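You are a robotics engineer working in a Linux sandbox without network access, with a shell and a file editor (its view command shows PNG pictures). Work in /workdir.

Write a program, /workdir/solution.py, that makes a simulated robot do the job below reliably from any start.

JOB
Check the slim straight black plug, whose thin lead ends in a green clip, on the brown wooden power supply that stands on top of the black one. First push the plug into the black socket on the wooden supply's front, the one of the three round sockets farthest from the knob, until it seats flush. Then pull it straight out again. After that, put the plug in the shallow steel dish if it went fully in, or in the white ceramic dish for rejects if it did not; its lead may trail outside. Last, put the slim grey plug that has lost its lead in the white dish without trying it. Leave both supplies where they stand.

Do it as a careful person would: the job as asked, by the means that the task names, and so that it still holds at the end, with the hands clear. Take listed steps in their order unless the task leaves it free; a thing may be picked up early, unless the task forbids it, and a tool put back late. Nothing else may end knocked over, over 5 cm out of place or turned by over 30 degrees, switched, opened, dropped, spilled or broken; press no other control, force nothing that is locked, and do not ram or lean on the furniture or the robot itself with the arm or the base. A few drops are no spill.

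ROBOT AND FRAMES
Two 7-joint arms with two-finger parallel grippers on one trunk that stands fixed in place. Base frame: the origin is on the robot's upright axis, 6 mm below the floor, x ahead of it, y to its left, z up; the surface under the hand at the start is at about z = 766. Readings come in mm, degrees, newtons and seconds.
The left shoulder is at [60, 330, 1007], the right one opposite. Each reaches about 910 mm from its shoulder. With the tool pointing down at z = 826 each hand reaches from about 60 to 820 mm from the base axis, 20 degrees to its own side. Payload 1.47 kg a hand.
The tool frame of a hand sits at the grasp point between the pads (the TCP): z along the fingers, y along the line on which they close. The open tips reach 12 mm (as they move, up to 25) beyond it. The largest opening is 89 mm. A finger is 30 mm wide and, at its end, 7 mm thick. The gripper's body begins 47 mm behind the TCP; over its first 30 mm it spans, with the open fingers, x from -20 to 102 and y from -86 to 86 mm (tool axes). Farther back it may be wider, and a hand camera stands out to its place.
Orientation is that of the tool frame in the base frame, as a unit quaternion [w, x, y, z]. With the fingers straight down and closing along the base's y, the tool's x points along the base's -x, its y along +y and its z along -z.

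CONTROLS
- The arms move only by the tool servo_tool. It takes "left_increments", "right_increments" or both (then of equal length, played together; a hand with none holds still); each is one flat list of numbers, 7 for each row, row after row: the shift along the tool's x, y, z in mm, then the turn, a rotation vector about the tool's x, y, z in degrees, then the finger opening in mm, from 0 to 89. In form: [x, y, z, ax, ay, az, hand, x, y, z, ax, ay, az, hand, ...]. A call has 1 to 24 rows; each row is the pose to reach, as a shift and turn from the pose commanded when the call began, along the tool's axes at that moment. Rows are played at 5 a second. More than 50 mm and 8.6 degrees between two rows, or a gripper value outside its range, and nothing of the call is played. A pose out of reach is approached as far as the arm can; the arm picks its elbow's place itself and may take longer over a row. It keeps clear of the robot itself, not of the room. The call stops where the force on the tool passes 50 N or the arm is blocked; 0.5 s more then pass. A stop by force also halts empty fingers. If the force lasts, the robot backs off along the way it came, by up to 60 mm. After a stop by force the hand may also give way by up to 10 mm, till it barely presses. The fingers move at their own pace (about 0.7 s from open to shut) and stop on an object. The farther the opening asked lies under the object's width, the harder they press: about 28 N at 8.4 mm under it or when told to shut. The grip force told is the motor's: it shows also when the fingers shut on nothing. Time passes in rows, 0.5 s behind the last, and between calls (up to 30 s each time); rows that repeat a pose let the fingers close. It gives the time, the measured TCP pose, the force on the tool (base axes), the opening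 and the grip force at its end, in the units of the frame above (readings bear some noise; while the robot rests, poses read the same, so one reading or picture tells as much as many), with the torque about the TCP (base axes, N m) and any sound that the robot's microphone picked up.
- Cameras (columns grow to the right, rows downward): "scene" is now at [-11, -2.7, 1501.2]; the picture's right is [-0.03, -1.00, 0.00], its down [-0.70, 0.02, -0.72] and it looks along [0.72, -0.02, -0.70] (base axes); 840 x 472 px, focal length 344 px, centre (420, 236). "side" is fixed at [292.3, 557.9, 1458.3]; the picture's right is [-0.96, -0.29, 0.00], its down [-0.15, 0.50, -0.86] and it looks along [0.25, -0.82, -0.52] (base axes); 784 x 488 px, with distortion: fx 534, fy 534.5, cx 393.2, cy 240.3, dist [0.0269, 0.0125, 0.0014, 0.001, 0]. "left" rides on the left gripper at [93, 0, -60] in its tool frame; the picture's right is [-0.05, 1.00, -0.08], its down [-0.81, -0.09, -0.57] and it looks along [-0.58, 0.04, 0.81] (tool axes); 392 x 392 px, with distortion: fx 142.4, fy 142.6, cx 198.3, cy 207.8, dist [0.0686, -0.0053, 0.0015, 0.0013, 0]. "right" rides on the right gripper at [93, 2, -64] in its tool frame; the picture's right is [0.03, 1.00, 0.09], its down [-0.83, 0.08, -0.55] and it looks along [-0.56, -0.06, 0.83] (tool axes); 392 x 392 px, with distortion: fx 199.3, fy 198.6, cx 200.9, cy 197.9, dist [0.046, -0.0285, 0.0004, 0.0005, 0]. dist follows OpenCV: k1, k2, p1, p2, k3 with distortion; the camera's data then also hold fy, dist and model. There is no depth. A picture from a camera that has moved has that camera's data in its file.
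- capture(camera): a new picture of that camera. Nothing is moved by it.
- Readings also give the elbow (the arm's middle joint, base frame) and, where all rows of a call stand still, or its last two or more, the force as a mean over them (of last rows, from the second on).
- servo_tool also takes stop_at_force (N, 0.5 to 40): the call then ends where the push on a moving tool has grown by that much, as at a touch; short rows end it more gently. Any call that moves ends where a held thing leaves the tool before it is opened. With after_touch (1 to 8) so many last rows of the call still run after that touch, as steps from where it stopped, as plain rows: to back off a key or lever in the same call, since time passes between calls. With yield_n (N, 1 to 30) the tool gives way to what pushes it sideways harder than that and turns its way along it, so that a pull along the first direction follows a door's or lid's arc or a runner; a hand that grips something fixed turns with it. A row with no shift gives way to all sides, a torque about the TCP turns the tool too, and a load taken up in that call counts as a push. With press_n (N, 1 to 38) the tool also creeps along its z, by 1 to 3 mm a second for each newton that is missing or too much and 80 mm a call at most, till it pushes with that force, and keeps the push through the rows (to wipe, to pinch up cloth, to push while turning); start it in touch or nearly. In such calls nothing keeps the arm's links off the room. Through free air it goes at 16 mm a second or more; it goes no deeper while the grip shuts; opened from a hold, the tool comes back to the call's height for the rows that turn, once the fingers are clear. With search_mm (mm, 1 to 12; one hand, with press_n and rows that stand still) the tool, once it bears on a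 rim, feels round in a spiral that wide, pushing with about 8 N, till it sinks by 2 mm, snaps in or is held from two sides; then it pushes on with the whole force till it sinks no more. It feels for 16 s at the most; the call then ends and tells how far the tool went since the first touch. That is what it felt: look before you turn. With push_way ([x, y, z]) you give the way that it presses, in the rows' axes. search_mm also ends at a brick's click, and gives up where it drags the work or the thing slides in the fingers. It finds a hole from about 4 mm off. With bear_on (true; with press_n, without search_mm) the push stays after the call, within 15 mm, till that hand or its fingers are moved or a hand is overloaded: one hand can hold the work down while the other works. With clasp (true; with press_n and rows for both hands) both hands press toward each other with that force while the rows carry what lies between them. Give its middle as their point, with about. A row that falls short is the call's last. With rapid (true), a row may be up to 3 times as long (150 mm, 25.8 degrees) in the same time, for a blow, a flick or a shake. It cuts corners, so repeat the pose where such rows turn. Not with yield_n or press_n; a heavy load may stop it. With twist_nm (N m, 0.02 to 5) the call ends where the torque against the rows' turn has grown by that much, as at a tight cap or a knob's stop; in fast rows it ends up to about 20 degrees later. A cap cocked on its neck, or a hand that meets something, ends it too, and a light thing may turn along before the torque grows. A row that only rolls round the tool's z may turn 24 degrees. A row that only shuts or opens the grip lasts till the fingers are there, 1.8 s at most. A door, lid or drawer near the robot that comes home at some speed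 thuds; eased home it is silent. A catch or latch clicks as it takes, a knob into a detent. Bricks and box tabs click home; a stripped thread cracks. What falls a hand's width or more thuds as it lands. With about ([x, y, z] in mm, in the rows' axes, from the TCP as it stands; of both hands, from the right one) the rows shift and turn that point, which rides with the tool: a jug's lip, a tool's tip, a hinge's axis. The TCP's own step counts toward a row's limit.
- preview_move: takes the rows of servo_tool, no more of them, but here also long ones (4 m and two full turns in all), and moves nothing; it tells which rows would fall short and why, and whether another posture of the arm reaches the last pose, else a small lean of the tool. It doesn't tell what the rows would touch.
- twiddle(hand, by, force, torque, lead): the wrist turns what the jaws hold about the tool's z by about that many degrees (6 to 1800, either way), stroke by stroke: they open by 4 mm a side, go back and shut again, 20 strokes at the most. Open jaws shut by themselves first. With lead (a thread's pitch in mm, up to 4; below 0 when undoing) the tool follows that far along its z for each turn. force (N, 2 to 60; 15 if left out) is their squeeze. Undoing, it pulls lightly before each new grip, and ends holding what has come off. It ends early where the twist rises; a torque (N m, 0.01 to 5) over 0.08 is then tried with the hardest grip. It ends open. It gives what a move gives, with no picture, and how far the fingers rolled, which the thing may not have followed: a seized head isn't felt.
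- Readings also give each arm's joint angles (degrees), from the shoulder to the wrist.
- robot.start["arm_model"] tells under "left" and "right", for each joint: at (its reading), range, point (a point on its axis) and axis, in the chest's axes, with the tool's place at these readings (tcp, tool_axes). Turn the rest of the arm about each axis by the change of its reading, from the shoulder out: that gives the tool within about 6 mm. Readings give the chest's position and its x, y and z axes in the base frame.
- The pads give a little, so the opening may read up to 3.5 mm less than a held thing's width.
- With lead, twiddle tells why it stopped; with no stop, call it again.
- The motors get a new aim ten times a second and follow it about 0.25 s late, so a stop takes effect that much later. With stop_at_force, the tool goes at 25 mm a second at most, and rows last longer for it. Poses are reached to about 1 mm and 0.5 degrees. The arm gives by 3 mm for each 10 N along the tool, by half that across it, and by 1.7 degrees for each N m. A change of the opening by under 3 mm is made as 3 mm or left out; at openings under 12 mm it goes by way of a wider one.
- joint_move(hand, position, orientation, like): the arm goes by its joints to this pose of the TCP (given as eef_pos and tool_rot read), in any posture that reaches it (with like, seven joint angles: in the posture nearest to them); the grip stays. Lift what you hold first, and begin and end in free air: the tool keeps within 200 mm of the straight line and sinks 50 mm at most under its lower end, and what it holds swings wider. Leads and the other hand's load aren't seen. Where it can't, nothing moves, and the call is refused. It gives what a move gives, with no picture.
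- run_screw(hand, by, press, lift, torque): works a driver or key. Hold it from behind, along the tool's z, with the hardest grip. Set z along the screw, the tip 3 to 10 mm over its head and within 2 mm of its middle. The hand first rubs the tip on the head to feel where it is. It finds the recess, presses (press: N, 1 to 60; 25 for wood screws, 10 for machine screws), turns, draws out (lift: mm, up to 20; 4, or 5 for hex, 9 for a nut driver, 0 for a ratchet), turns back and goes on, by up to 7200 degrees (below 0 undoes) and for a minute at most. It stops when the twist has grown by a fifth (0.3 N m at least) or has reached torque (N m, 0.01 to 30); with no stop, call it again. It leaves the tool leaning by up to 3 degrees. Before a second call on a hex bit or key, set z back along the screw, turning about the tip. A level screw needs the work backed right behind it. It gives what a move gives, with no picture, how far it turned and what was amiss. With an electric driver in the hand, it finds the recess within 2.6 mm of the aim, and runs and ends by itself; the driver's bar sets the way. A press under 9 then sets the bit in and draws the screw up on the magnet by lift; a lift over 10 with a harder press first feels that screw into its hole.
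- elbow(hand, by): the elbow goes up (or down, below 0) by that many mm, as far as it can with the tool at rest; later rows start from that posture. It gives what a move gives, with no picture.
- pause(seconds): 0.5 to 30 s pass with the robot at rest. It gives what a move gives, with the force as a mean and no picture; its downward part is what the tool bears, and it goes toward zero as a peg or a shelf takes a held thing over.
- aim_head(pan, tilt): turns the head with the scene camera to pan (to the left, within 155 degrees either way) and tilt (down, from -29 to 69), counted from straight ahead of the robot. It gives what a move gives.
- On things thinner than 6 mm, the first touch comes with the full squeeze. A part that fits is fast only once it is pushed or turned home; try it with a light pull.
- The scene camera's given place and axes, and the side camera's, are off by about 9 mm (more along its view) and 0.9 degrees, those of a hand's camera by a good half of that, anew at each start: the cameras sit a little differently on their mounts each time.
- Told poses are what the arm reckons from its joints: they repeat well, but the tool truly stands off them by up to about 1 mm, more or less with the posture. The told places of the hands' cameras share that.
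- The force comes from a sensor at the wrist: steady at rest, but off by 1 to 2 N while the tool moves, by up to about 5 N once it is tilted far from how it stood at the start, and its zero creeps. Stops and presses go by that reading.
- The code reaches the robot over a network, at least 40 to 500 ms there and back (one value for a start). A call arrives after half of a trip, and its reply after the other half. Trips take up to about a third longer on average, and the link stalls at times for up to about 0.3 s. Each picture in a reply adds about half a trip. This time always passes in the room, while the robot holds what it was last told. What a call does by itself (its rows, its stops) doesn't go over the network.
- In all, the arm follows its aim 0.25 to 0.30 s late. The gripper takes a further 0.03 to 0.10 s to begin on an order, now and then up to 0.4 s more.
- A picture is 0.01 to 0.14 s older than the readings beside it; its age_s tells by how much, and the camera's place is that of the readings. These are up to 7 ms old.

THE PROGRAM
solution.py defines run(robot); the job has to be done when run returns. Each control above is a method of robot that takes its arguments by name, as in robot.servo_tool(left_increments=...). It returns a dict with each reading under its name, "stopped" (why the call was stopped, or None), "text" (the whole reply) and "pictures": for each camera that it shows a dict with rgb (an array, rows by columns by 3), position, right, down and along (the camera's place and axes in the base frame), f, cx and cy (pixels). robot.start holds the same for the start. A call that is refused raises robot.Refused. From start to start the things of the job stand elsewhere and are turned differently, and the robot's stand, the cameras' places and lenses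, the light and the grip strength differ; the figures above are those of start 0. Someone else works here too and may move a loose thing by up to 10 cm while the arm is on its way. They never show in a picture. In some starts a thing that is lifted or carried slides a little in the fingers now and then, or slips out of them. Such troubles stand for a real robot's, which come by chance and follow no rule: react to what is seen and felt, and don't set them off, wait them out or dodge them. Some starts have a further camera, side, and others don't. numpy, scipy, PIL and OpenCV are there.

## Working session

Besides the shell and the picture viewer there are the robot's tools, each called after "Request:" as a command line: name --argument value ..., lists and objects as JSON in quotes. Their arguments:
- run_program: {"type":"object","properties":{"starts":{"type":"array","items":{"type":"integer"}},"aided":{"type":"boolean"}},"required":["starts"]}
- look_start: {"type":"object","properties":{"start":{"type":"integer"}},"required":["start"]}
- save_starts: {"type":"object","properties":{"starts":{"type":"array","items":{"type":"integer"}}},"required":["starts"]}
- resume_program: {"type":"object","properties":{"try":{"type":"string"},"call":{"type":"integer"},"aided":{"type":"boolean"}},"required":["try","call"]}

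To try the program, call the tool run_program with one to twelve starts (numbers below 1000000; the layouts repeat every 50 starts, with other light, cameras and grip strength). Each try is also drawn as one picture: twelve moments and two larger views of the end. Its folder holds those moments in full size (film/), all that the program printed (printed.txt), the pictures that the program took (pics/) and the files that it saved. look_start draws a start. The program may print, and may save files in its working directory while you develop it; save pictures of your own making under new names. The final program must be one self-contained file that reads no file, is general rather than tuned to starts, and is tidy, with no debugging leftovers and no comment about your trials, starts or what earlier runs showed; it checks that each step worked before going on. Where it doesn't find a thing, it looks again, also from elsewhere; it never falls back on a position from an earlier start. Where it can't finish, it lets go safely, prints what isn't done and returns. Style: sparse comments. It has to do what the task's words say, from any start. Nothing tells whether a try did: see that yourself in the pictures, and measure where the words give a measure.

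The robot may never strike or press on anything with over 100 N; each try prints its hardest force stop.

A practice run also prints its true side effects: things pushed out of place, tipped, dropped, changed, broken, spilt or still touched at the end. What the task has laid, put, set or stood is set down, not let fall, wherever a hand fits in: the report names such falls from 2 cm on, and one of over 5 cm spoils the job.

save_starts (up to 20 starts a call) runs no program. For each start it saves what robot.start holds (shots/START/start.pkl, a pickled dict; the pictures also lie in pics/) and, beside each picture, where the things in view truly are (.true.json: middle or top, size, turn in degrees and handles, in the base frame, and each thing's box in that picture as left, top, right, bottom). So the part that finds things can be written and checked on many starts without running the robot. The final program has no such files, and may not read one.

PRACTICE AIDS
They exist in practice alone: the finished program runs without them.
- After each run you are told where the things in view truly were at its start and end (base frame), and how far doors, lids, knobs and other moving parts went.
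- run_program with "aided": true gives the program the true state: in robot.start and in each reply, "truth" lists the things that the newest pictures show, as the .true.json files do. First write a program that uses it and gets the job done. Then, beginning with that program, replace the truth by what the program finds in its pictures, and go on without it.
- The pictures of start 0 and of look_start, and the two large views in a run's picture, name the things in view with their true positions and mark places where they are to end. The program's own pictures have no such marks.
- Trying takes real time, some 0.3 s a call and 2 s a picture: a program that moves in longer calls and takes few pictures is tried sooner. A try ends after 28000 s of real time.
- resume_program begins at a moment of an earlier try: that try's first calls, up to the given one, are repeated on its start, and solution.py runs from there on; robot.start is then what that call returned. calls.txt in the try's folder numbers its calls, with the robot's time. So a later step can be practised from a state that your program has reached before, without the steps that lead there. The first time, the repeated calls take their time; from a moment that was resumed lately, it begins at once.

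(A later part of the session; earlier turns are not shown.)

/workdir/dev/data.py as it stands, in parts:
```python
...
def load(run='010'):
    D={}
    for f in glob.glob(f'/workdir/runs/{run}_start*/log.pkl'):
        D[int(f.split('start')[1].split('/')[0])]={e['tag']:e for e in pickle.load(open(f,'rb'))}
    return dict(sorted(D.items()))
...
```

Request:
run_program --starts '[201,203,207,216,217,218,219,250,251,252,253,254]'

```text
start 201: the program ran to its end; ended at 295 s after 171 calls; force stops 0; side effects: none; picture: runs/037_start201/film.png
truly, at the start (base frame, mm): straight black plug middle [497.0, -40.0, 759.0], turned 2.0 degrees; wooden power supply middle [829.0, -72.0, 928.0], turned -88.0 degrees; steel parts dish middle [413.0, -182.0, 764.0], turned 144.0 degrees; straight grey plug middle [446.0, 43.0, 759.0], turned -82.0 degrees; white solvent dish middle [289.0, 146.0, 772.0], turned -94.0 degrees
truly, at the end (base frame, mm): straight black plug middle [411.0, -185.0, 764.0], turned 17.0 degrees; wooden power supply middle [829.0, -72.0, 928.0], turned -88.0 degrees; steel parts dish middle [413.0, -182.0, 764.0], turned 144.0 degrees; straight grey plug middle [286.0, 147.0, 762.0], turned 18.0 degrees; white solvent dish middle [289.0, 146.0, 772.0], turned -94.0 degrees; flux tub middle [570.0, -8.0, 771.0], turned -135.0 degrees; thin green-clip lead middle [467.0, -171.0, 764.0]; test pin lead middle [591.0, 194.0, 756.0]; yellow test pin middle [548.0, 290.0, 758.0], turned 151.0 degrees; usb test socket middle [559.0, 317.0, 758.0], turned 175.0 degrees; black crocodile clip middle [596.0, 288.0, 759.0], turned -144.0 degrees; green test clip middle [422.0, -260.0, 759.0], turned -134.0 degrees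; lead junction block middle [675.0, 136.0, 760.0], turned 114.0 degrees; black supply lead middle [692.0, 52.0, 759.0]; usb test lead middle [653.0, 266.0, 765.0]; red supply lead middle [696.0, 28.0, 760.0]
truly, parts that move: wooden supply switch turns from -12 (shut) to 12 (open) degrees: -12 at the start, -12 to -12 on the way, -12 at the end; wooden supply knob turns from -135 (shut) to 135 (open) degrees: -135 at the start, -135 to -135 on the way, -135 at the end; iron temperature wheel turns from -125 (shut) to 125 (open) degrees: 25 at the start, 25 to 25 on the way, 25 at the end; voltage knob turns from -135 (shut) to 135 (open) degrees: -135 at the start, -135 to -135 on the way, -135 at the end; dc supply switch turns from -12 (shut) to 12 (open) degrees: -12 at the start, -12 to -12 on the way, -12 at the end; nipper handle turns from 0 (shut) to 30 (open) degrees: 29.8 at the start, 29.8 to 29.8 on the way, 29.8 at the end; tweezer leaf turns from 0 (shut) to 3 (open) degrees: 3.2 at the start, 3.2 to 3.2 on the way, 3.2 at the end
Setback: the white dish was not found
The black plug went fully in.
Done.

start 203: the program ran to its end; ended at 346 s after 168 calls; force stops 0; side effects: none; picture: runs/037_start203/film.png
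truly, at the start (base frame, mm): straight black plug middle [483.0, -79.0, 762.0], turned -4.0 degrees; wooden power supply middle [813.0, -147.0, 932.0], turned -96.0 degrees; steel parts dish middle [416.0, -127.0, 768.0], turned -97.0 degrees; straight grey plug middle [425.0, 19.0, 762.0], turned -89.0 degrees; white solvent dish middle [283.0, 115.0, 775.0], turned 154.0 degrees; thin green-clip lead middle [396.0, -222.0, 759.0]; wooden supply switch middle [718.0, -177.0, 947.0], turned to -12.0 degrees (shut -12.0, open 12.0)
truly, at the end (base frame, mm): straight black plug middle [415.0, -129.0, 767.0], turned 9.0 degrees; wooden power supply middle [813.0, -147.0, 932.0], turned -96.0 degrees; steel parts dish middle [416.0, -127.0, 768.0], turned -97.0 degrees; straight grey plug middle [284.0, 115.0, 766.0], turned 19.0 degrees; white solvent dish middle [283.0, 115.0, 775.0], turned 154.0 degrees; thin green-clip lead middle [476.0, -179.0, 763.0]; test pin lead middle [601.0, 144.0, 760.0]; yellow test pin middle [568.0, 244.0, 762.0], turned 145.0 degrees; green test clip middle [383.0, -277.0, 763.0], turned -144.0 degrees; flux tub middle [634.0, -64.0, 774.0], turned -84.0 degrees; usb test socket middle [582.0, 269.0, 762.0], turned 170.0 degrees; black crocodile clip middle [616.0, 236.0, 762.0], turned -150.0 degrees; lead junction block middle [679.0, 77.0, 764.0], turned 108.0 degrees; black supply lead middle [686.0, -9.0, 762.0]; red supply lead middle [688.0, -32.0, 763.0]; usb test lead middle [670.0, 208.0, 769.0]
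truly, parts that move: wooden supply switch turns from -12 (shut) to 12 (open) degrees: -12 at the start, -12 to -12 on the way, -12 at the end; wooden supply knob turns from -135 (shut) to 135 (open) degrees: -135 at the start, -135 to -135 on the way, -135 at the end; voltage knob turns from -135 (shut) to 135 (open) degrees: -135 at the start, -135 to -135 on the way, -135 at the end; iron temperature wheel turns from -125 (shut) to 125 (open) degrees: 25 at the start, 25 to 25 on the way, 25 at the end; dc supply switch turns from -12 (shut) to 12 (open) degrees: -12 at the start, -12 to -12 on the way, -12 at the end; tweezer leaf turns from 0 (shut) to 3 (open) degrees: 3.2 at the start, 3.2 to 3.2 on the way, 3.2 at the end; nipper handle turns from 0 (shut) to 30 (open) degrees: 29.8 at the start, 29.8 to 29.8 on the way, 29.8 at the end
The black plug went fully in.
Done.

start 207: the program ran to its end; ended at 334 s after 166 calls; force stops 0; side effects: none; picture: runs/037_start207/film.png
truly, at the start (base frame, mm): straight black plug middle [561.0, -79.0, 766.0], turned -4.0 degrees; wooden power supply middle [891.0, -149.0, 936.0], turned -97.0 degrees; steel parts dish middle [373.0, -99.0, 772.0], turned -167.0 degrees; straight grey plug middle [511.0, 1.0, 766.0], turned -100.0 degrees; white solvent dish middle [396.0, 9.0, 779.0], turned -106.0 degrees
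truly, at the end (base frame, mm): straight black plug middle [372.0, -101.0, 771.0], turned 10.0 degrees; wooden power supply middle [891.0, -149.0, 936.0], turned -97.0 degrees; steel parts dish middle [373.0, -99.0, 772.0], turned -167.0 degrees; straight grey plug middle [396.0, 9.0, 770.0], turned -178.0 degrees; white solvent dish middle [396.0, 9.0, 779.0], turned -106.0 degrees; thin green-clip lead middle [484.0, -152.0, 767.0]; green test clip middle [459.0, -275.0, 767.0], turned -147.0 degrees; flux tub middle [692.0, -32.0, 778.0], turned -137.0 degrees; iron temperature wheel middle [707.0, -187.0, 780.0], turned to 25.0 degrees (shut -125.0, open 125.0); test pin lead middle [679.0, 143.0, 764.0]; wooden supply switch middle [795.0, -178.0, 951.0], turned to -12.0 degrees (shut -12.0, open 12.0); wooden supply knob middle [793.0, -180.0, 923.0], turned to -135.0 degrees (shut -135.0, open 135.0); red supply lead middle [766.0, -33.0, 767.0]; black supply lead middle [764.0, -10.0, 766.0]; soldering iron middle [767.0, -193.0, 774.0], turned -4.0 degrees; lead junction block middle [757.0, 76.0, 768.0], turned 108.0 degrees
truly, parts that move: wooden supply switch turns from -12 (shut) to 12 (open) degrees: -12 at the start, -12 to -12 on the way, -12 at the end; wooden supply knob turns from -135 (shut) to 135 (open) degrees: -135 at the start, -135 to -135 on the way, -135 at the end; iron temperature wheel turns from -125 (shut) to 125 (open) degrees: 25 at the start, 25 to 25 on the way, 25 at the end; voltage knob turns from -135 (shut) to 135 (open) degrees: -135 at the start, -135 to -135 on the way, -135 at the end; dc supply switch turns from -12 (shut) to 12 (open) degrees: -12 at the start, -12 to -12 on the way, -12 at the end; nipper handle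 turns from 0 (shut) to 30 (open) degrees: 29.8 at the start, 29.8 to 29.8 on the way, 29.8 at the end
The black plug went fully in.
Setback: the grey plug is no longer seen where it was
Done.

start 216: the program ran to its end; ended at 324 s after 158 calls; force stops 0; side effects: none; picture: runs/037_start216/film.png
truly, at the start (base frame, mm): straight black plug middle [564.0, -72.0, 767.0], turned -2.0 degrees; wooden power supply middle [896.0, -129.0, 936.0], turned -95.0 degrees; steel parts dish middle [423.0, -72.0, 772.0], turned 152.0 degrees; straight grey plug middle [503.0, 22.0, 767.0], turned -85.0 degrees; white solvent dish middle [384.0, 115.0, 780.0], turned 86.0 degrees; thin green-clip lead middle [478.0, -215.0, 764.0]
truly, at the end (base frame, mm): straight black plug middle [418.0, -74.0, 772.0], turned 8.0 degrees; wooden power supply middle [895.0, -129.0, 936.0], turned -94.0 degrees; steel parts dish middle [423.0, -72.0, 772.0], turned 152.0 degrees; straight grey plug middle [385.0, 117.0, 770.0], turned 0.0 degrees; white solvent dish middle [384.0, 115.0, 780.0], turned 86.0 degrees; thin green-clip lead middle [518.0, -140.0, 768.0]; flux tub middle [629.0, -107.0, 779.0], turned -64.0 degrees; test pin lead middle [674.0, 155.0, 764.0]; yellow test pin middle [638.0, 254.0, 766.0], turned 147.0 degrees; green test clip middle [470.0, -271.0, 767.0], turned -144.0 degrees; usb test socket middle [651.0, 280.0, 766.0], turned 171.0 degrees; black crocodile clip middle [686.0, 248.0, 767.0], turned -148.0 degrees; lead junction block middle [754.0, 91.0, 768.0], turned 110.0 degrees; black supply lead middle [764.0, 6.0, 767.0]; red supply lead middle [767.0, -18.0, 768.0]; usb test lead middle [741.0, 222.0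, 773.0]
truly, parts that move: wooden supply switch turns from -12 (shut) to 12 (open) degrees: -12 at the start, -12 to -12 on the way, -12 at the end; wooden supply knob turns from -135 (shut) to 135 (open) degrees: -135 at the start, -135 to -135 on the way, -135 at the end; voltage knob turns from -135 (shut) to 135 (open) degrees: -135 at the start, -135 to -135 on the way, -135 at the end; iron temperature wheel turns from -125 (shut) to 125 (open) degrees: 25 at the start, 25 to 25 on the way, 25 at the end; dc supply switch turns from -12 (shut) to 12 (open) degrees: -12 at the start, -12 to -12 on the way, -12 at the end; nipper handle turns from 0 (shut) to 30 (open) degrees: 29.8 at the start, 29.8 to 29.8 on the way, 29.8 at the end; tweezer leaf turns from 0 (shut) to 3 (open) degrees: 3.2 at the start, 3.2 to 3.2 on the way, 3.2 at the end
The black plug went fully in.
Done.

start 217: the program ran to its end; ended at 276 s after 147 calls; force stops 0; side effects: none; picture: runs/037_start217/film.png
truly, at the start (base frame, mm): straight black plug middle [547.0, -80.0, 763.0], turned -1.0 degrees; wooden power supply middle [877.0, -129.0, 932.0], turned -91.0 degrees; steel parts dish middle [453.0, -124.0, 768.0], turned -27.0 degrees; straight grey plug middle [496.0, 5.0, 763.0], turned -87.0 degrees; white solvent dish middle [383.0, 31.0, 776.0], turned 111.0 degrees
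truly, at the end (base frame, mm): straight black plug middle [451.0, -128.0, 768.0], turned 8.0 degrees; wooden power supply middle [877.0, -129.0, 932.0], turned -91.0 degrees; steel parts dish middle [453.0, -124.0, 768.0], turned -27.0 degrees; straight grey plug middle [384.0, 32.0, 767.0], turned 0.0 degrees; white solvent dish middle [383.0, 31.0, 776.0], turned 111.0 degrees; thin green-clip lead middle [526.0, -178.0, 763.0]; green test clip middle [452.0, -289.0, 763.0], turned -144.0 degrees; flux tub middle [672.0, -58.0, 775.0], turned -80.0 degrees; test pin lead middle [652.0, 149.0, 760.0]; iron temperature wheel middle [699.0, -179.0, 777.0], turned to 25.0 degrees (shut -125.0, open 125.0); black supply lead middle [746.0, 1.0, 763.0]; red supply lead middle [749.0, -22.0, 764.0]; yellow test pin middle [614.0, 247.0, 762.0], turned 148.0 degrees; wooden supply switch middle [785.0, -168.0, 947.0], turned to -12.0 degrees (shut -12.0, open 12.0); wooden supply knob middle [783.0, -170.0, 919.0], turned to -135.0 degrees (shut -135.0, open 135.0); lead junction block middle [734.0, 87.0, 764.0], turned 111.0 degrees
truly, parts that move: wooden supply switch turns from -12 (shut) to 12 (open) degrees: -12 at the start, -12 to -12 on the way, -12 at the end; wooden supply knob turns from -135 (shut) to 135 (open) degrees: -135 at the start, -135 to -135 on the way, -135 at the end; iron temperature wheel turns from -125 (shut) to 125 (open) degrees: 25 at the start, 25 to 25 on the way, 25 at the end; voltage knob turns from -135 (shut) to 135 (open) degrees: -135 at the start, -135 to -135 on the way, -135 at the end; dc supply switch turns from -12 (shut) to 12 (open) degrees: -12 at the start, -12 to -12 on the way, -12 at the end; nipper handle turns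 from 0 (shut) to 30 (open) degrees: 29.8 at the start, 29.8 to 29.8 on the way, 29.8 at the end; tweezer leaf turns from 0 (shut) to 3 (open) degrees: 3.2 at the start, 3.2 to 3.2 on the way, 3.2 at the end
The black plug went fully in.
Done.

start 218: the program ran to its end; ended at 268 s after 148 calls; force stops 0; side effects: none; picture: runs/037_start218/film.png
truly, at the start (base frame, mm): straight black plug middle [479.0, 0.0, 768.0], turned 2.0 degrees; wooden power supply middle [814.0, -32.0, 937.0], turned -90.0 degrees; steel parts dish middle [449.0, -198.0, 773.0], turned -78.0 degrees; straight grey plug middle [426.0, 78.0, 767.0], turned -79.0 degrees; white solvent dish middle [294.0, 13.0, 781.0], turned 163.0 degrees
truly, at the end (base frame, mm): straight black plug middle [450.0, -199.0, 773.0], turned 9.0 degrees; wooden power supply middle [814.0, -32.0, 937.0], turned -90.0 degrees; steel parts dish middle [450.0, -198.0, 773.0], turned -78.0 degrees; straight grey plug middle [293.0, 12.0, 772.0], turned 17.0 degrees; white solvent dish middle [294.0, 13.0, 781.0], turned 163.0 degrees; green test clip middle [392.0, -200.0, 768.0], turned -131.0 degrees; thin green-clip lead middle [474.0, -210.0, 769.0]; iron temperature wheel middle [636.0, -91.0, 782.0], turned to 25.0 degrees (shut -125.0, open 125.0); flux tub middle [640.0, 8.0, 780.0], turned -137.0 degrees; wooden supply switch middle [723.0, -72.0, 952.0], turned to -12.0 degrees (shut -12.0, open 12.0); wooden supply knob middle [720.0, -74.0, 924.0], turned to -135.0 degrees (shut -135.0, open 135.0); soldering iron middle [696.0, -90.0, 776.0], turned 3.0 degrees; red supply lead middle [677.0, 69.0, 768.0]; voltage knob middle [720.0, -59.0, 814.0],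 turned to -135.0 degrees (shut -135.0, open 135.0); test pin lead middle [572.0, 235.0, 765.0]; black supply lead middle [673.0, 92.0, 767.0]
truly, parts that move: wooden supply switch turns from -12 (shut) to 12 (open) degrees: -12 at the start, -12 to -12 on the way, -12 at the end; wooden supply knob turns from -135 (shut) to 135 (open) degrees: -135 at the start, -135 to -135 on the way, -135 at the end; iron temperature wheel turns from -125 (shut) to 125 (open) degrees: 25 at the start, 25 to 25 on the way, 25 at the end; voltage knob turns from -135 (shut) to 135 (open) degrees: -135 at the start, -135 to -135 on the way, -135 at the end; dc supply switch turns from -12 (shut) to 12 (open) degrees: -12 at the start, -12 to -12 on the way, -12 at the end; tweezer leaf turns from 0 (shut) to 3 (open) degrees: 3.2 at the start, 3.2 to 3.2 on the way, 3.2 at the end; nipper handle turns from 0 (shut) to 30 (open) degrees: 29.8 at the start, 29.8 to 29.8 on the way, 29.8 at the end
The black plug went fully in.
Done.

start 219: the program ran to its end; ended at 275 s after 146 calls; force stops 0; side effects: none; picture: runs/037_start219/film.png
truly, at the start (base frame, mm): straight black plug middle [535.0, -150.0, 773.0], turned -7.0 degrees; wooden power supply middle [858.0, -233.0, 943.0], turned -97.0 degrees; steel parts dish middle [417.0, -398.0, 778.0], turned 174.0 degrees; straight grey plug middle [493.0, -61.0, 773.0], turned -109.0 degrees; white solvent dish middle [423.0, -38.0, 786.0], turned 77.0 degrees
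truly, at the end (base frame, mm): straight black plug middle [415.0, -400.0, 778.0], turned 13.0 degrees; wooden power supply middle [858.0, -233.0, 943.0], turned -97.0 degrees; steel parts dish middle [417.0, -398.0, 778.0], turned 174.0 degrees; straight grey plug middle [422.0, -36.0, 777.0], turned 0.0 degrees; white solvent dish middle [423.0, -38.0, 786.0], turned 77.0 degrees; green test clip middle [414.0, -340.0, 774.0], turned -146.0 degrees; flux tub middle [666.0, -144.0, 785.0], turned -64.0 degrees; iron temperature wheel middle [676.0, -265.0, 787.0], turned to 25.0 degrees (shut -125.0, open 125.0); test pin lead middle [663.0, 67.0, 771.0]; thin green-clip lead middle [474.0, -399.0, 776.0]; wooden supply switch middle [763.0, -262.0, 958.0], turned to -12.0 degrees (shut -12.0, open 12.0); wooden supply knob middle [760.0, -264.0, 929.0], turned to -135.0 degrees (shut -135.0, open 135.0); red supply lead middle [741.0, -114.0, 774.0]; black supply lead middle [741.0, -90.0, 773.0]; lead junction block middle [738.0, -4.0, 775.0], turned 106.0 degrees; angled black plug middle [770.0, -184.0, 782.0], turned -97.0 degrees
truly, parts that move: wooden supply switch turns from -12 (shut) to 12 (open) degrees: -12 at the start, -12 to -12 on the way, -12 at the end; wooden supply knob turns from -135 (shut) to 135 (open) degrees: -135 at the start, -135 to -135 on the way, -135 at the end; iron temperature wheel turns from -125 (shut) to 125 (open) degrees: 25 at the start, 25 to 25 on the way, 25 at the end; voltage knob turns from -135 (shut) to 135 (open) degrees: -135 at the start, -135 to -135 on the way, -135 at the end; dc supply switch turns from -12 (shut) to 12 (open) degrees: -12 at the start, -12 to -12 on the way, -12 at the end; tweezer leaf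 turns from 0 (shut) to 3 (open) degrees: 3.2 at the start, 3.2 to 3.2 on the way, 3.2 at the end; nipper handle turns from 0 (shut) to 30 (open) degrees: 29.8 at the start, 29.8 to 29.8 on the way, 29.8 at the end
The black plug went fully in.
Done.

start 250: the program ran to its end; ended at 254 s after 149 calls; force stops 0; side effects: none; picture: runs/037_start250/film.png
truly, at the start (base frame, mm): straight black plug middle [520.0, -89.0, 758.0], turned -2.0 degrees; wooden power supply middle [852.0, -145.0, 927.0], turned -95.0 degrees; steel parts dish middle [457.0, -226.0, 763.0], turned 175.0 degrees; straight grey plug middle [447.0, -8.0, 757.0], turned -85.0 degrees; white solvent dish middle [559.0, 32.0, 771.0], turned 177.0 degrees
truly, at the end (base frame, mm): straight black plug middle [456.0, -231.0, 762.0], turned 17.0 degrees; wooden power supply middle [852.0, -146.0, 927.0], turned -95.0 degrees; steel parts dish middle [457.0, -226.0, 763.0], turned 175.0 degrees; straight grey plug middle [562.0, 35.0, 762.0], turned 0.0 degrees; white solvent dish middle [559.0, 32.0, 771.0], turned 177.0 degrees; flux tub middle [656.0, -93.0, 770.0], turned -104.0 degrees; wooden supply switch middle [758.0, -178.0, 942.0], turned to -12.0 degrees (shut -12.0, open 12.0); wooden supply knob middle [756.0, -180.0, 914.0], turned to -135.0 degrees (shut -135.0, open 135.0); red supply lead middle [722.0, -34.0, 759.0]; black supply lead middle [720.0, -10.0, 757.0]; iron temperature wheel middle [670.0, -190.0, 772.0], turned to 25.0 degrees (shut -125.0, open 125.0); lead junction block middle [709.0, 75.0, 759.0], turned 110.0 degrees; test pin lead middle [629.0, 139.0, 755.0]; angled black plug middle [757.0, -102.0, 767.0],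 turned -92.0 degrees; thin green-clip lead middle [501.0, -226.0, 765.0]; voltage knob middle [756.0, -165.0, 804.0], turned to -135.0 degrees (shut -135.0, open 135.0)
truly, parts that move: wooden supply switch turns from -12 (shut) to 12 (open) degrees: -12 at the start, -12 to -12 on the way, -12 at the end; wooden supply knob turns from -135 (shut) to 135 (open) degrees: -135 at the start, -135 to -135 on the way, -135 at the end; iron temperature wheel turns from -125 (shut) to 125 (open) degrees: 25 at the start, 25 to 25 on the way, 25 at the end; voltage knob turns from -135 (shut) to 135 (open) degrees: -135 at the start, -135 to -135 on the way, -135 at the end; dc supply switch turns from -12 (shut) to 12 (open) degrees: -12 at the start, -12 to -12 on the way, -12 at the end; nipper handle turns from 0 (shut) to 30 (open) degrees: 29.8 at the start, 29.8 to 29.8 on the way, 29.8 at the end; tweezer leaf turns from 0 (shut) to 3 (open) degrees: 3.2 at the start, 3.2 to 3.2 on the way, 3.2 at the end
The black plug went fully in.
Done.

start 251: the program ran to its end; ended at 303 s after 150 calls; force stops 0; side effects: none; picture: runs/037_start251/film.png
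truly, at the start (base frame, mm): straight black plug middle [497.0, -40.0, 763.0], turned 2.0 degrees; wooden power supply middle [832.0, -73.0, 932.0], turned -91.0 degrees; steel parts dish middle [413.0, -182.0, 768.0], turned 144.0 degrees; straight grey plug middle [446.0, 43.0, 762.0], turned -82.0 degrees; white solvent dish middle [289.0, 146.0, 775.0], turned -94.0 degrees
truly, at the end (base frame, mm): straight black plug middle [410.0, -187.0, 767.0], turned 16.0 degrees; wooden power supply middle [832.0, -73.0, 932.0], turned -91.0 degrees; steel parts dish middle [413.0, -182.0, 768.0], turned 144.0 degrees; straight grey plug middle [286.0, 145.0, 766.0], turned 18.0 degrees; white solvent dish middle [289.0, 146.0, 775.0], turned -94.0 degrees; flux tub middle [570.0, -8.0, 775.0], turned -135.0 degrees; thin green-clip lead middle [467.0, -170.0, 768.0]; test pin lead middle [591.0, 194.0, 760.0]; yellow test pin middle [548.0, 290.0, 762.0], turned 151.0 degrees; usb test socket middle [559.0, 317.0, 762.0], turned 175.0 degrees; black crocodile clip middle [596.0, 288.0, 762.0], turned -144.0 degrees; green test clip middle [426.0, -253.0, 763.0], turned -139.0 degrees; lead junction block middle [675.0, 136.0, 764.0], turned 114.0 degrees; black supply lead middle [692.0, 52.0, 762.0]; usb test lead middle [653.0, 266.0, 769.0]; red supply lead middle [696.0, 28.0, 763.0]
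truly, parts that move: wooden supply switch turns from -12 (shut) to 12 (open) degrees: -12 at the start, -12 to -12 on the way, -12 at the end; wooden supply knob turns from -135 (shut) to 135 (open) degrees: -135 at the start, -135 to -135 on the way, -135 at the end; voltage knob turns from -135 (shut) to 135 (open) degrees: -135 at the start, -135 to -135 on the way, -135 at the end; iron temperature wheel turns from -125 (shut) to 125 (open) degrees: 25 at the start, 25 to 25 on the way, 25 at the end; dc supply switch turns from -12 (shut) to 12 (open) degrees: -12 at the start, -12 to -12 on the way, -12 at the end; tweezer leaf turns from 0 (shut) to 3 (open) degrees: 3.2 at the start, 3.2 to 3.2 on the way, 3.2 at the end; nipper handle turns from 0 (shut) to 30 (open) degrees: 29.8 at the start, 29.8 to 29.8 on the way, 29.8 at the end
The black plug went fully in.
Done.

start 252: the program ran to its end; ended at 577 s after 289 calls; force stops 0; side effects: solvent dish was pushed out of place; picture: runs/037_start252/film.png
truly, at the start (base frame, mm): straight black plug middle [537.0, -47.0, 773.0], turned 3.0 degrees; wooden power supply middle [870.0, -74.0, 943.0], turned -87.0 degrees; steel parts dish middle [362.0, -39.0, 778.0], turned -66.0 degrees; straight grey plug middle [462.0, 45.0, 773.0], turned -73.0 degrees; white solvent dish middle [403.0, 129.0, 786.0], turned -11.0 degrees
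truly, at the end (base frame, mm): straight black plug middle [359.0, -42.0, 778.0], turned 12.0 degrees; wooden power supply middle [870.0, -74.0, 943.0], turned -87.0 degrees; steel parts dish middle [362.0, -39.0, 778.0], turned -66.0 degrees; straight grey plug middle [422.0, 86.0, 773.0], turned 105.0 degrees; white solvent dish middle [430.0, 48.0, 786.0], turned 52.0 degrees; thin green-clip lead middle [474.0, -114.0, 774.0]; test pin lead middle [628.0, 189.0, 771.0]; flux tub middle [672.0, -66.0, 785.0], turned -115.0 degrees; lead junction block middle [713.0, 132.0, 775.0], turned 115.0 degrees; black supply lead middle [731.0, 48.0, 773.0]; yellow test pin middle [583.0, 284.0, 773.0], turned 152.0 degrees; red supply lead middle [735.0, 24.0, 774.0]; iron temperature wheel middle [696.0, -136.0, 787.0], turned to 25.0 degrees (shut -125.0, open 125.0); wooden supply switch middle [781.0, -119.0, 958.0], turned to -12.0 degrees (shut -12.0, open 12.0); wooden supply knob middle [779.0, -122.0, 929.0], turned to -135.0 degrees (shut -135.0, open 135.0); black crocodile clip middle [632.0, 282.0, 773.0], turned -143.0 degrees
truly, parts that move: wooden supply switch turns from -12 (shut) to 12 (open) degrees: -12 at the start, -12 to -12 on the way, -12 at the end; wooden supply knob turns from -135 (shut) to 135 (open) degrees: -135 at the start, -135 to -135 on the way, -135 at the end; iron temperature wheel turns from -125 (shut) to 125 (open) degrees: 25 at the start, 25 to 25 on the way, 25 at the end; voltage knob turns from -135 (shut) to 135 (open) degrees: -135 at the start, -135 to -135 on the way, -135 at the end; dc supply switch turns from -12 (shut) to 12 (open) degrees: -12 at the start, -12 to -12 on the way, -12 at the end; nipper handle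 turns from 0 (shut) to 30 (open) degrees: 29.8 at the start, 29.8 to 29.8 on the way, 29.8 at the end; pump plunger slides from 0 (shut) to 40 (open) mm: -0 at the start, -0 to -0 on the way, -0 at the end; pump release button slides from 0 (shut) to 2 (open) mm: -0 at the start, -0 to -0 on the way, -0 at the end
The black plug went fully in.
Setback: the grey plug is no longer seen where it was
Setback: the grey plug is no longer seen where it was
Setback: the white dish was not found
Setback: the white dish was not found
Setback: the white dish was not found
Setback: the white dish was not found
Setback: the white dish was not found
Not done: put the grey plug in the white dish; see that both plugs are still in their dishes.

start 253: the program ran to its end; ended at 309 s after 178 calls; force stops 0; side effects: none; picture: runs/037_start253/film.png
truly, at the start (base frame, mm): straight black plug middle [483.0, -79.0, 768.0], turned -4.0 degrees; wooden power supply middle [814.0, -148.0, 937.0], turned -97.0 degrees; steel parts dish middle [416.0, -127.0, 773.0], turned -97.0 degrees; straight grey plug middle [425.0, 19.0, 768.0], turned -89.0 degrees; white solvent dish middle [283.0, 115.0, 781.0], turned 154.0 degrees
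truly, at the end (base frame, mm): straight black plug middle [415.0, -129.0, 773.0], turned 8.0 degrees; wooden power supply middle [814.0, -148.0, 937.0], turned -97.0 degrees; steel parts dish middle [416.0, -127.0, 773.0], turned -96.0 degrees; straight grey plug middle [285.0, 117.0, 772.0], turned 20.0 degrees; white solvent dish middle [283.0, 115.0, 781.0], turned 154.0 degrees; thin green-clip lead middle [476.0, -178.0, 768.0]; test pin lead middle [601.0, 144.0, 765.0]; yellow test pin middle [568.0, 244.0, 767.0], turned 145.0 degrees; green test clip middle [384.0, -275.0, 769.0], turned -144.0 degrees; flux tub middle [634.0, -64.0, 780.0], turned -84.0 degrees; usb test socket middle [582.0, 269.0, 767.0], turned 170.0 degrees; black crocodile clip middle [616.0, 236.0, 768.0], turned -150.0 degrees; lead junction block middle [679.0, 77.0, 770.0], turned 108.0 degrees; black supply lead middle [686.0, -9.0, 768.0]; red supply lead middle [688.0, -32.0, 769.0]
truly, parts that move: wooden supply switch turns from -12 (shut) to 12 (open) degrees: -12 at the start, -12 to -12 on the way, -12 at the end; wooden supply knob turns from -135 (shut) to 135 (open) degrees: -135 at the start, -135 to -135 on the way, -135 at the end; iron temperature wheel turns from -125 (shut) to 125 (open) degrees: 25 at the start, 25 to 25 on the way, 25 at the end; voltage knob turns from -135 (shut) to 135 (open) degrees: -135 at the start, -135 to -135 on the way, -135 at the end; dc supply switch turns from -12 (shut) to 12 (open) degrees: -12 at the start, -12 to -12 on the way, -12 at the end; tweezer leaf turns from 0 (shut) to 3 (open) degrees: 3.2 at the start, 3.2 to 3.2 on the way, 3.2 at the end; nipper handle turns from 0 (shut) to 30 (open) degrees: 29.8 at the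 start, 29.8 to 29.8 on the way, 29.8 at the end
The black plug went fully in.
Done.

start 254: the program ran to its end; ended at 312 s after 187 calls; force stops 0; side effects: none; picture: runs/037_start254/film.png
truly, at the start (base frame, mm): straight black plug middle [467.0, -64.0, 766.0], turned -5.0 degrees; wooden power supply middle [793.0, -138.0, 935.0], turned -95.0 degrees; steel parts dish middle [359.0, -205.0, 771.0], turned 111.0 degrees; straight grey plug middle [421.0, 33.0, 766.0], turned -102.0 degrees; white solvent dish middle [342.0, 102.0, 779.0], turned 7.0 degrees
truly, at the end (base frame, mm): straight black plug middle [357.0, -209.0, 772.0], turned 13.0 degrees; wooden power supply middle [793.0, -138.0, 935.0], turned -95.0 degrees; steel parts dish middle [359.0, -204.0, 771.0], turned 111.0 degrees; straight grey plug middle [341.0, 103.0, 770.0], turned 8.0 degrees; white solvent dish middle [342.0, 102.0, 779.0], turned 7.0 degrees; flux tub middle [575.0, -7.0, 778.0], turned -107.0 degrees; thin green-clip lead middle [427.0, -203.0, 769.0]; test pin lead middle [589.0, 156.0, 763.0]; yellow test pin middle [559.0, 257.0, 765.0], turned 144.0 degrees; green test clip middle [368.0, -276.0, 766.0], turned -137.0 degrees; lead junction block middle [666.0, 88.0, 768.0], turned 107.0 degrees; black supply lead middle [672.0, 2.0, 766.0]; red supply lead middle [673.0, -22.0, 767.0]; iron temperature wheel middle [612.0, -175.0, 780.0], turned to 25.0 degrees (shut -125.0, open 125.0); usb test socket middle [574.0, 282.0, 765.0], turned 168.0 degrees; black crocodile clip middle [607.0, 248.0, 766.0], turned -151.0 degrees
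truly, parts that move: wooden supply switch turns from -12 (shut) to 12 (open) degrees: -12 at the start, -12 to -12 on the way, -12 at the end; wooden supply knob turns from -135 (shut) to 135 (open) degrees: -135 at the start, -135 to -135 on the way, -135 at the end; iron temperature wheel turns from -125 (shut) to 125 (open) degrees: 25 at the start, 25 to 25 on the way, 25 at the end; voltage knob turns from -135 (shut) to 135 (open) degrees: -135 at the start, -135 to -135 on the way, -135 at the end; dc supply switch turns from -12 (shut) to 12 (open) degrees: -12 at the start, -12 to -12 on the way, -12 at the end; tweezer leaf turns from 0 (shut) to 3 (open) degrees: 3.2 at the start, 3.2 to 3.2 on the way, 3.2 at the end; nipper handle turns from 0 (shut) to 30 (open) degrees: 29.8 at the start, 29.8 to 29.8 on the way, 29.8 at the end
The black plug went fully in.
Done.
```

```bash
cd /workdir && grep -n -A200 "SEATED" runs/037_start252/trace.txt | cut -c1-200 | head -120; cat dev/wrap.py; cat dev/pk.py; cat dev/sm.sh
```

```text
44:[86 p17 t199] SEATED
45-[88 p18 t201] locate steel dish [360.53 -39.79 769.58] 1.1
46-[91 p19 t206] close steel dish [1.  1.5 0. ] 1.1
47-[94 p19 t213] set down [ 0.13 -0.23  0.35]
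48-[99 p20 t219] locate steel dish [361.03 -39.79 769.58] 1.09
49-[101 p21 t221] in dish black plug steel dish 1.41
50-[103 p21 t224] rest [-104.5   43.2  128.8  137.   -22.9   64.6  -41.3]
51-[104 p21 t225] unwound [-85.6  64.7 121.9 134.9 -44.4  78.1 -23.3]
52-[106 p22 t228] locate grey plug [477.31  50.61 773.78  17.25] 0.9
53-[106 p22 t228] grasps {(17.24904394396785, 0): 0, (17.24904394396785, 20): 0, (17.24904394396785, 40): 0}
54-[110 p23 t235] close grey plug [ 6.94 -2.47  0.   -1.51] 0.18
55-[110 p23 t235] SETBACK the grey plug is no longer seen where it was
56-[112 p23 t240] rest [-83.   68.7 122.  134.5 -47.4  81.3 -20.7]
57-[113 p23 t241] rest [-82.8  68.6 121.8 134.3 -47.3  81.5 -20.6]
58-[115 p24 t243] locate grey plug not at [461.55  45.71 773.78]
59-[125 p29 t257] change grey plug [432.6  106.32 773.78  24.05] 0.89
60-[127 p30 t279] locate grey plug [433.37 104.51 773.78  25.63] 0.54
61-[127 p30 t279] grasps {(25.634830529906964, 0): 14, (25.634830529906964, 20): 10, (25.634830529906964, 40): 10}
62-[131 p31 t285] close grey plug [ 2.62 -0.37  0.   -1.74] 0.43
63-[131 p31 t285] SETBACK the grey plug is no longer seen where it was
64-[133 p31 t290] rest [-78.3  75.1 122.2 133.6 -52.3  86.7 -16.7]
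65-[134 p31 t291] unwound [-85.4  64.9 121.9 134.7 -44.4  78.6 -23.3]
66-[135 p31 t292] rest [-85.5  65.  122.  134.8 -44.5  78.4 -22.8]
67-[137 p32 t294] locate grey plug not at [418.49  97.37 773.78]
68-[147 p37 t308] change grey plug [432.81 106.12 773.78  23.7 ] 0.88
69-[149 p38 t330] locate grey plug [433.51 104.7  773.78  25.76] 0.54
70-[149 p38 t330] grasps {(25.758019694939975, 0): 14, (25.758019694939975, 20): 10, (25.758019694939975, 40): 10}
71-[153 p39 t337] close grey plug [ 2.87 -0.06  0.   -2.52] 0.4
72-[156 p39 t343] touch [-0.04  0.21  3.5 ]
73-[157 p39 t345] grip 11.2 27.8
74-[160 p40 t349] locate white dish not at [401.7  128.99 769.58]
75-[170 p45 t361] spot white dish [ 286.5  -426.    769.58] 0.63
76-[172 p46 t366] locate white dish not at [ 286.5  -426.    769.58]
77-[172 p46 t366] spot white dish [602.   166.5  769.58] 0.57
78-[174 p47 t370] locate white dish not at [602.   166.5  769.58]
79-[174 p47 t370] spot white dish [661.5   -3.   769.58] 0.56
80-[176 p48 t374] locate white dish not at [661.5   -3.   769.58]
81-[176 p48 t374] spot white dish [599.   332.5  769.58] 0.55
82-[178 p49 t379] locate white dish not at [599.   332.5  769.58]
83-[178 p49 t379] spot white dish [284.     2.   769.58] 0.55
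84-[180 p50 t382] locate white dish not at [284.     2.   769.58]
85-[180 p50 t382] spot white dish [360.   173.   769.58] 0.54
86-[182 p51 t384] locate white dish not at [360.   173.   769.58]
87-[182 p51 t384] SETBACK the white dish was not found
88-[183 p51 t388] rest [-81.2  71.  121.8 134.  -49.2  83.4 -19.1]
89-[185 p52 t391] locate white dish not at [401.7  128.99 769.58]
90-[195 p57 t404] spot white dish [ 286.5  -425.    769.58] 0.65
91-[197 p58 t410] locate white dish not at [ 286.5  -425.    769.58]
92-[197 p58 t410] spot white dish [598.   168.5  769.58] 0.6
93-[199 p59 t415] locate white dish not at [598.   168.5  769.58]
94-[199 p59 t415] spot white dish [661.5   -2.5  769.58] 0.58
95-[201 p60 t419] locate white dish not at [661.5   -2.5  769.58]
96-[201 p60 t419] spot white dish [600.   338.5  769.58] 0.55
97-[203 p61 t424] locate white dish not at [600.   338.5  769.58]
98-[203 p61 t424] spot white dish [ 624.   -435.5   769.58] 0.55
99-[205 p62 t430] locate white dish not at [ 624.   -435.5   769.58]
100-[205 p62 t430] spot white dish [288.   -97.   769.58] 0.54
101-[207 p63 t434] locate white dish not at [288.   -97.   769.58]
102-[207 p63 t434] SETBACK the white dish was not found
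103-[208 p63 t437] rest [-81.7  70.7 121.9 134.4 -48.9  82.8 -19.5]
104-[210 p64 t439] locate white dish not at [401.7  128.99 769.58]
105-[220 p69 t452] spot white dish [ 286.   -426.    769.58] 0.65
106-[222 p70 t456] locate white dish not at [ 286.   -426.    769.58]
107-[222 p70 t456] spot white dish [598.   166.   769.58] 0.59
108-[224 p71 t461] locate white dish not at [598.   166.   769.58]
109-[224 p71 t461] spot white dish [ 624.   -435.5   769.58] 0.55
110-[226 p72 t466] locate white dish not at [ 624.   -435.5   769.58]
111-[226 p72 t466] spot white dish [358.5  170.5  769.58] 0.54
112-[228 p73 t470] locate white dish not at [358.5  170.5  769.58]
113-[228 p73 t470] spot white dish [600.5  341.   769.58] 0.54
114-[230 p74 t473] locate white dish not at [600.5  341.   769.58]
115-[230 p74 t473] spot white dish [660.5   -1.5  769.58] 0.54
116-[232 p75 t477] locate white dish not at [660.5   -1.5  769.58]
117-[232 p75 t477] SETBACK the white dish was not found
118-[233 p75 t481] rest [-80.5  72.4 122.1 134.1 -49.8  84.3 -18.1]
119-[235 p76 t483] locate white dish not at [401.7  128.99 769.58]
120-[245 p81 t496] spot white dish [ 286.5  -426.5   769.58] 0.65
121-[247 p82 t500] locate white dish not at [ 286.5  -426.5   769.58]
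122-[247 p82 t500] spot white dish [598.   168.5  769.58] 0.57
123-[249 p83 t505] locate white dish not at [598.   168.5  769.58]
124-[249 p83 t505] spot white dish [661.5   -2.   769.58] 0.55
125-[251 p84 t509] locate white dish not at [661.5   -2.   769.58]
126-[251 p84 t509] spot white dish [288.5  -99.5  769.58] 0.54
127-[253 p85 t513] locate white dish not at [288.5  -99.5  769.58]
128-[253 p85 t513] spot white dish [361.5  169.   769.58] 0.54
129-[255 p86 t516] locate white dish not at [361.5  169.   769.58]
130-[255 p86 t516] spot white dish [598.5  336.5  769.58] 0.54
131-[257 p87 t519] locate white dish not at [598.5  336.5  769.58]
132-[257 p87 t519] SETBACK the white dish was not found
133-[258 p87 t522] rest [-82.2  70.3 122.  134.9 -48.5  82.1 -19.4]
134-[260 p88 t525] locate white dish not at [401.7  128.99 769.58]
135-[270 p93 t537] spot white dish [ 286.   -425.5   769.58] 0.64
136-[272 p94 t541] locate white dish not at [ 286.   -425.5   769.58]
137-[272 p94 t541] spot white dish [661.     1.   769.58] 0.56
138-[274 p95 t546] locate white dish not at [661.     1.   769.58]
139-[274 p95 t546] spot white dish [602.5  166.   769.58] 0.56
140-[276 p96 t550] locate white dish not at [602.5  166.   769.58]
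141-[276 p96 t550] spot white dish [ 276.5  -253.5   769.58] 0.55
142-[278 p97 t554] locate white dish not at [ 276.5  -253.5   769.58]
143-[278 p97 t554] spot white dish [598.5  335.5  769.58] 0.55
144-[280 p98 t558] locate white dish not at [598.5  335.5  769.58]
145-[280 p98 t558] spot white dish [286.5  -95.   769.58] 0.54
146-[282 p99 t562] locate white dish not at [286.5  -95.   769.58]
147-[282 p99 t562] SETBACK the white dish was not found
148-[285 p99 t570] set down [ 0.68 -0.19 16.6 ]
149-[289 p99 t577] end cpu 87.6


# ---- development wrapper ----
import pickle, sys, traceback, time
np.set_printoptions(precision=2, suppress=True, linewidth=200, legacy='1.25')
_P = None
class _Proxy:
    def __init__(s, r):
        s.r = r; s.start = r.start; s.Refused = r.Refused; s.st = dict(r.start); s.T = {}; s.log = []; s.J = []; s.n = 0; s.out = open('trace.txt', 'w'); s.note(r.start)
    def note(s, o):
        s.st.update(o)
        t = o.get('truth')
        if t and o.get('pictures'):
            for x in (t['things'] if isinstance(t, dict) else t): s.T[x['name']] = dict(x, n=s.n)
    def pose(s, h):
        return np.array(s.st[h + '_eef_pos'], float), Rotation.from_quat(np.roll(s.st[h + '_tool_rot'], -1)).as_matrix()
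    def __getattr__(s, name):
        def call(tag=None, **kw):
            o = getattr(s.r, name)(**kw); s.n += 1; s.note(o)
            ex = [l for l in o['text'].split('\n') if l and not l.startswith(('left', 'right', 'chest', 'head', 'clock'))]
            if name != 'capture': s.J.append((s.n, sys._getframe(2).f_code.co_name + '/' + sys._getframe(3).f_code.co_name, {h: (s.pose(h), s.st[h + '_joint angles'], s.st[h + '_elbow']) for h in ('left', 'right')}))
            if name == 'capture':
                f = sys._getframe(1); names = []
                while f and len(names) < 3: names.append(f.f_code.co_name); f = f.f_back
                s.log.append(dict(tag=tag or '/'.join(names), n=s.n, cam=kw['camera'], pic=o['pictures'][kw['camera']], L=s.pose('left'), R=s.pose('right'), T=dict(s.T), gap=(s.st['left_finger_gap'], s.st['right_finger_gap'])))
            elif ex and 'as much as was asked' not in ex[0] and name != 'preview_move': trace('   >>', name, ' | '.join(ex)[:330])
            return {k: v for k, v in o.items() if k != 'truth'}
        return call
def trace(*a):
    print(f"[{_P.n} p{len(_P.log) - 1} t{_P.st['clock']:.0f}]", *[round(float(x), 2) if isinstance(x, (float, np.floating)) else x for x in a], file=_P.out, flush=True)
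def peek(tag):
    if 'truth' not in _P.start: return
    _P.capture(tag=tag, camera='right'); p, R = _P.pose('right')
    t = min((_P.T[n] for n in ('straight black plug', 'straight grey plug') if n in _P.T), key=lambda t: np.linalg.norm(t['centre'] - p))
    w = _P.T['wooden power supply']
    trace('   TRUTH', tag, t['name'][9:14], t['centre'], t['yaw'], t['tilt'], 'in tool', (t['centre'] - p) @ R, 'fresh' if t['n'] == _P.n else 'OLD', 'supply', w['centre'], w['yaw'])
_run = run
def run(robot):
    global _P
    _P = _Proxy(robot); t0 = time.process_time()
    try: _run(_P)
    except SystemError: pass
    except Exception: trace(traceback.format_exc()[-600:]); print(traceback.format_exc()[-200:])
    trace('end cpu', time.process_time() - t0)
    pickle.dump(_P.J, open('joints.pkl', 'wb'))
    pickle.dump(_P.log, open('log.pkl', 'wb'))
import sys,glob,re,numpy as np,itertools
num=lambda s:[float(x) for x in re.findall(r'-?\d+\.?\d*(?:e[-+]\d+)?',s)]
for f in sorted(glob.glob(f'/workdir/runs/{sys.argv[1]}_start*/trace.txt')):
    L=[l.split('] ',1)[1].strip() for l in open(f) if '] ' in l]
    P=[num(l) for l in L if l.startswith('poke')]; h=np.array(P[-1][4:6]); out=[]
    for k,g in itertools.groupby(P,key=lambda p:p[:3]):
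        g=list(g); out.append('r%.1f:'%np.linalg.norm(g[0][4:6]-h)+','.join('%.1f'%p[3] for p in g))
    print(f.split('start')[1].split('/')[0],' '.join(out))
#!/bin/sh
# usage: sm.sh RUN PATTERN [width]
for d in $(ls -d /workdir/runs/$1_start* | sort -t t -k3 -n); do echo "== ${d##*start}: $(grep -E "$2" $d/trace.txt | sed -E 's/^\[([0-9]+) p[0-9-]+ t[0-9]+\] /\1 /' | tr -s ' ' | cut -c1-${3:-150} | tr '\n' ';')"; done
```

View /workdir/runs/037_start252/film.png

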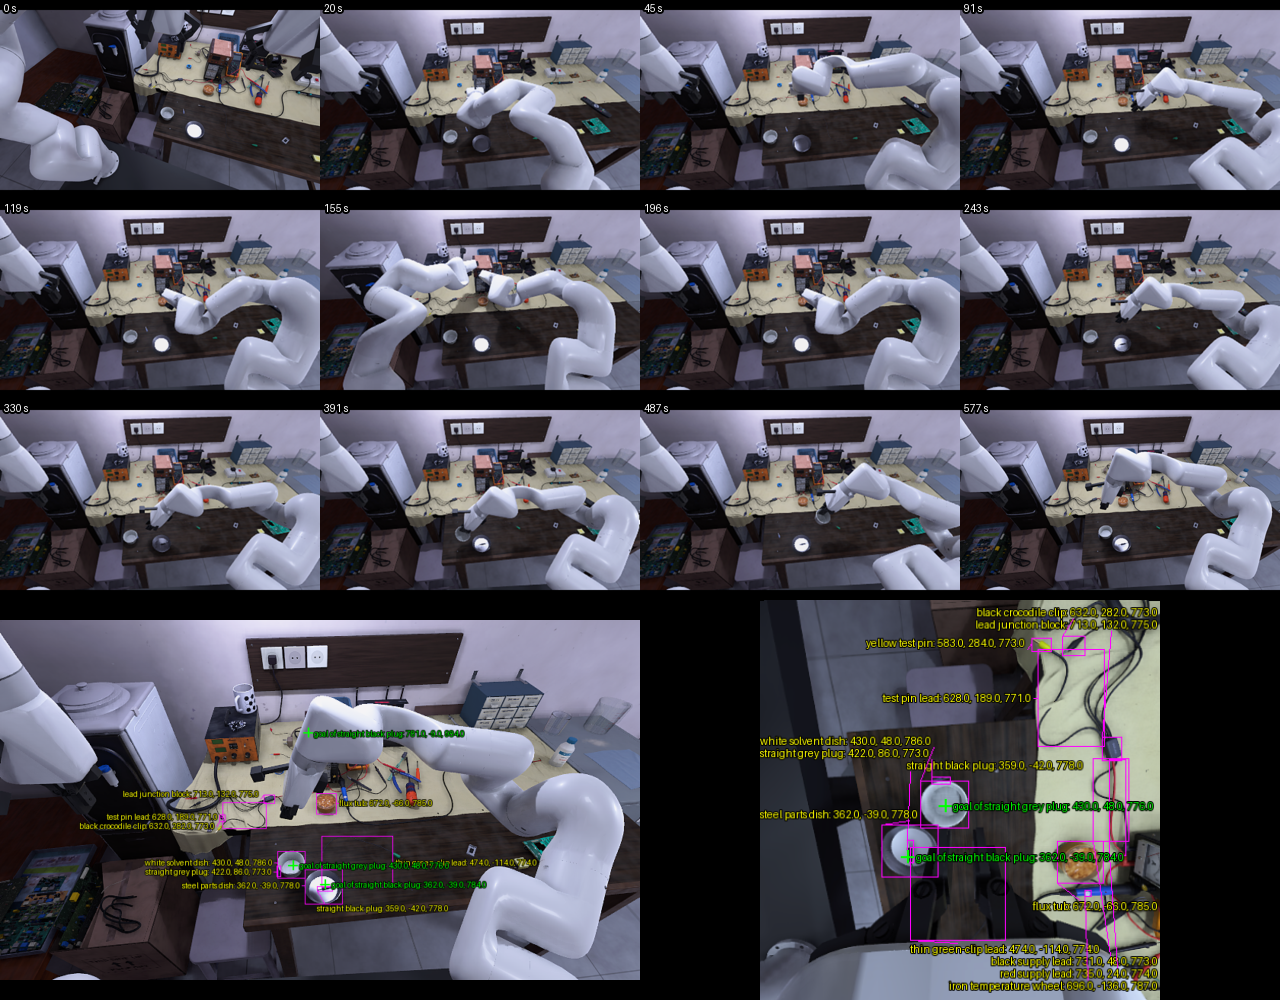

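```bash
cd /workdir && cat > dev/show.py <<'E'
import sys,pickle,numpy as np,cv2
L=pickle.load(open(f'/workdir/runs/{sys.argv[1]}/log.pkl','rb'))
ims=[]
for i in sys.argv[2:]:
    im=cv2.resize(L[int(i)]['pic']['rgb'],None,fx=2,fy=2,interpolation=cv2.INTER_CUBIC)
    im=np.uint8(255*(im/255)**0.7); cv2.putText(im,i,(5,25),0,0.8,(255,255,0),2); ims.append(im)
while len(ims)%2: ims.append(ims[0]*0)
cv2.imwrite('/workdir/dev/o.png',np.vstack([np.hstack(ims[i:i+2]) for i in range(0,len(ims),2)])[...,::-1])
E
python dev/show.py 037_start252 25 30 31 40
```

```text
(no output)
```

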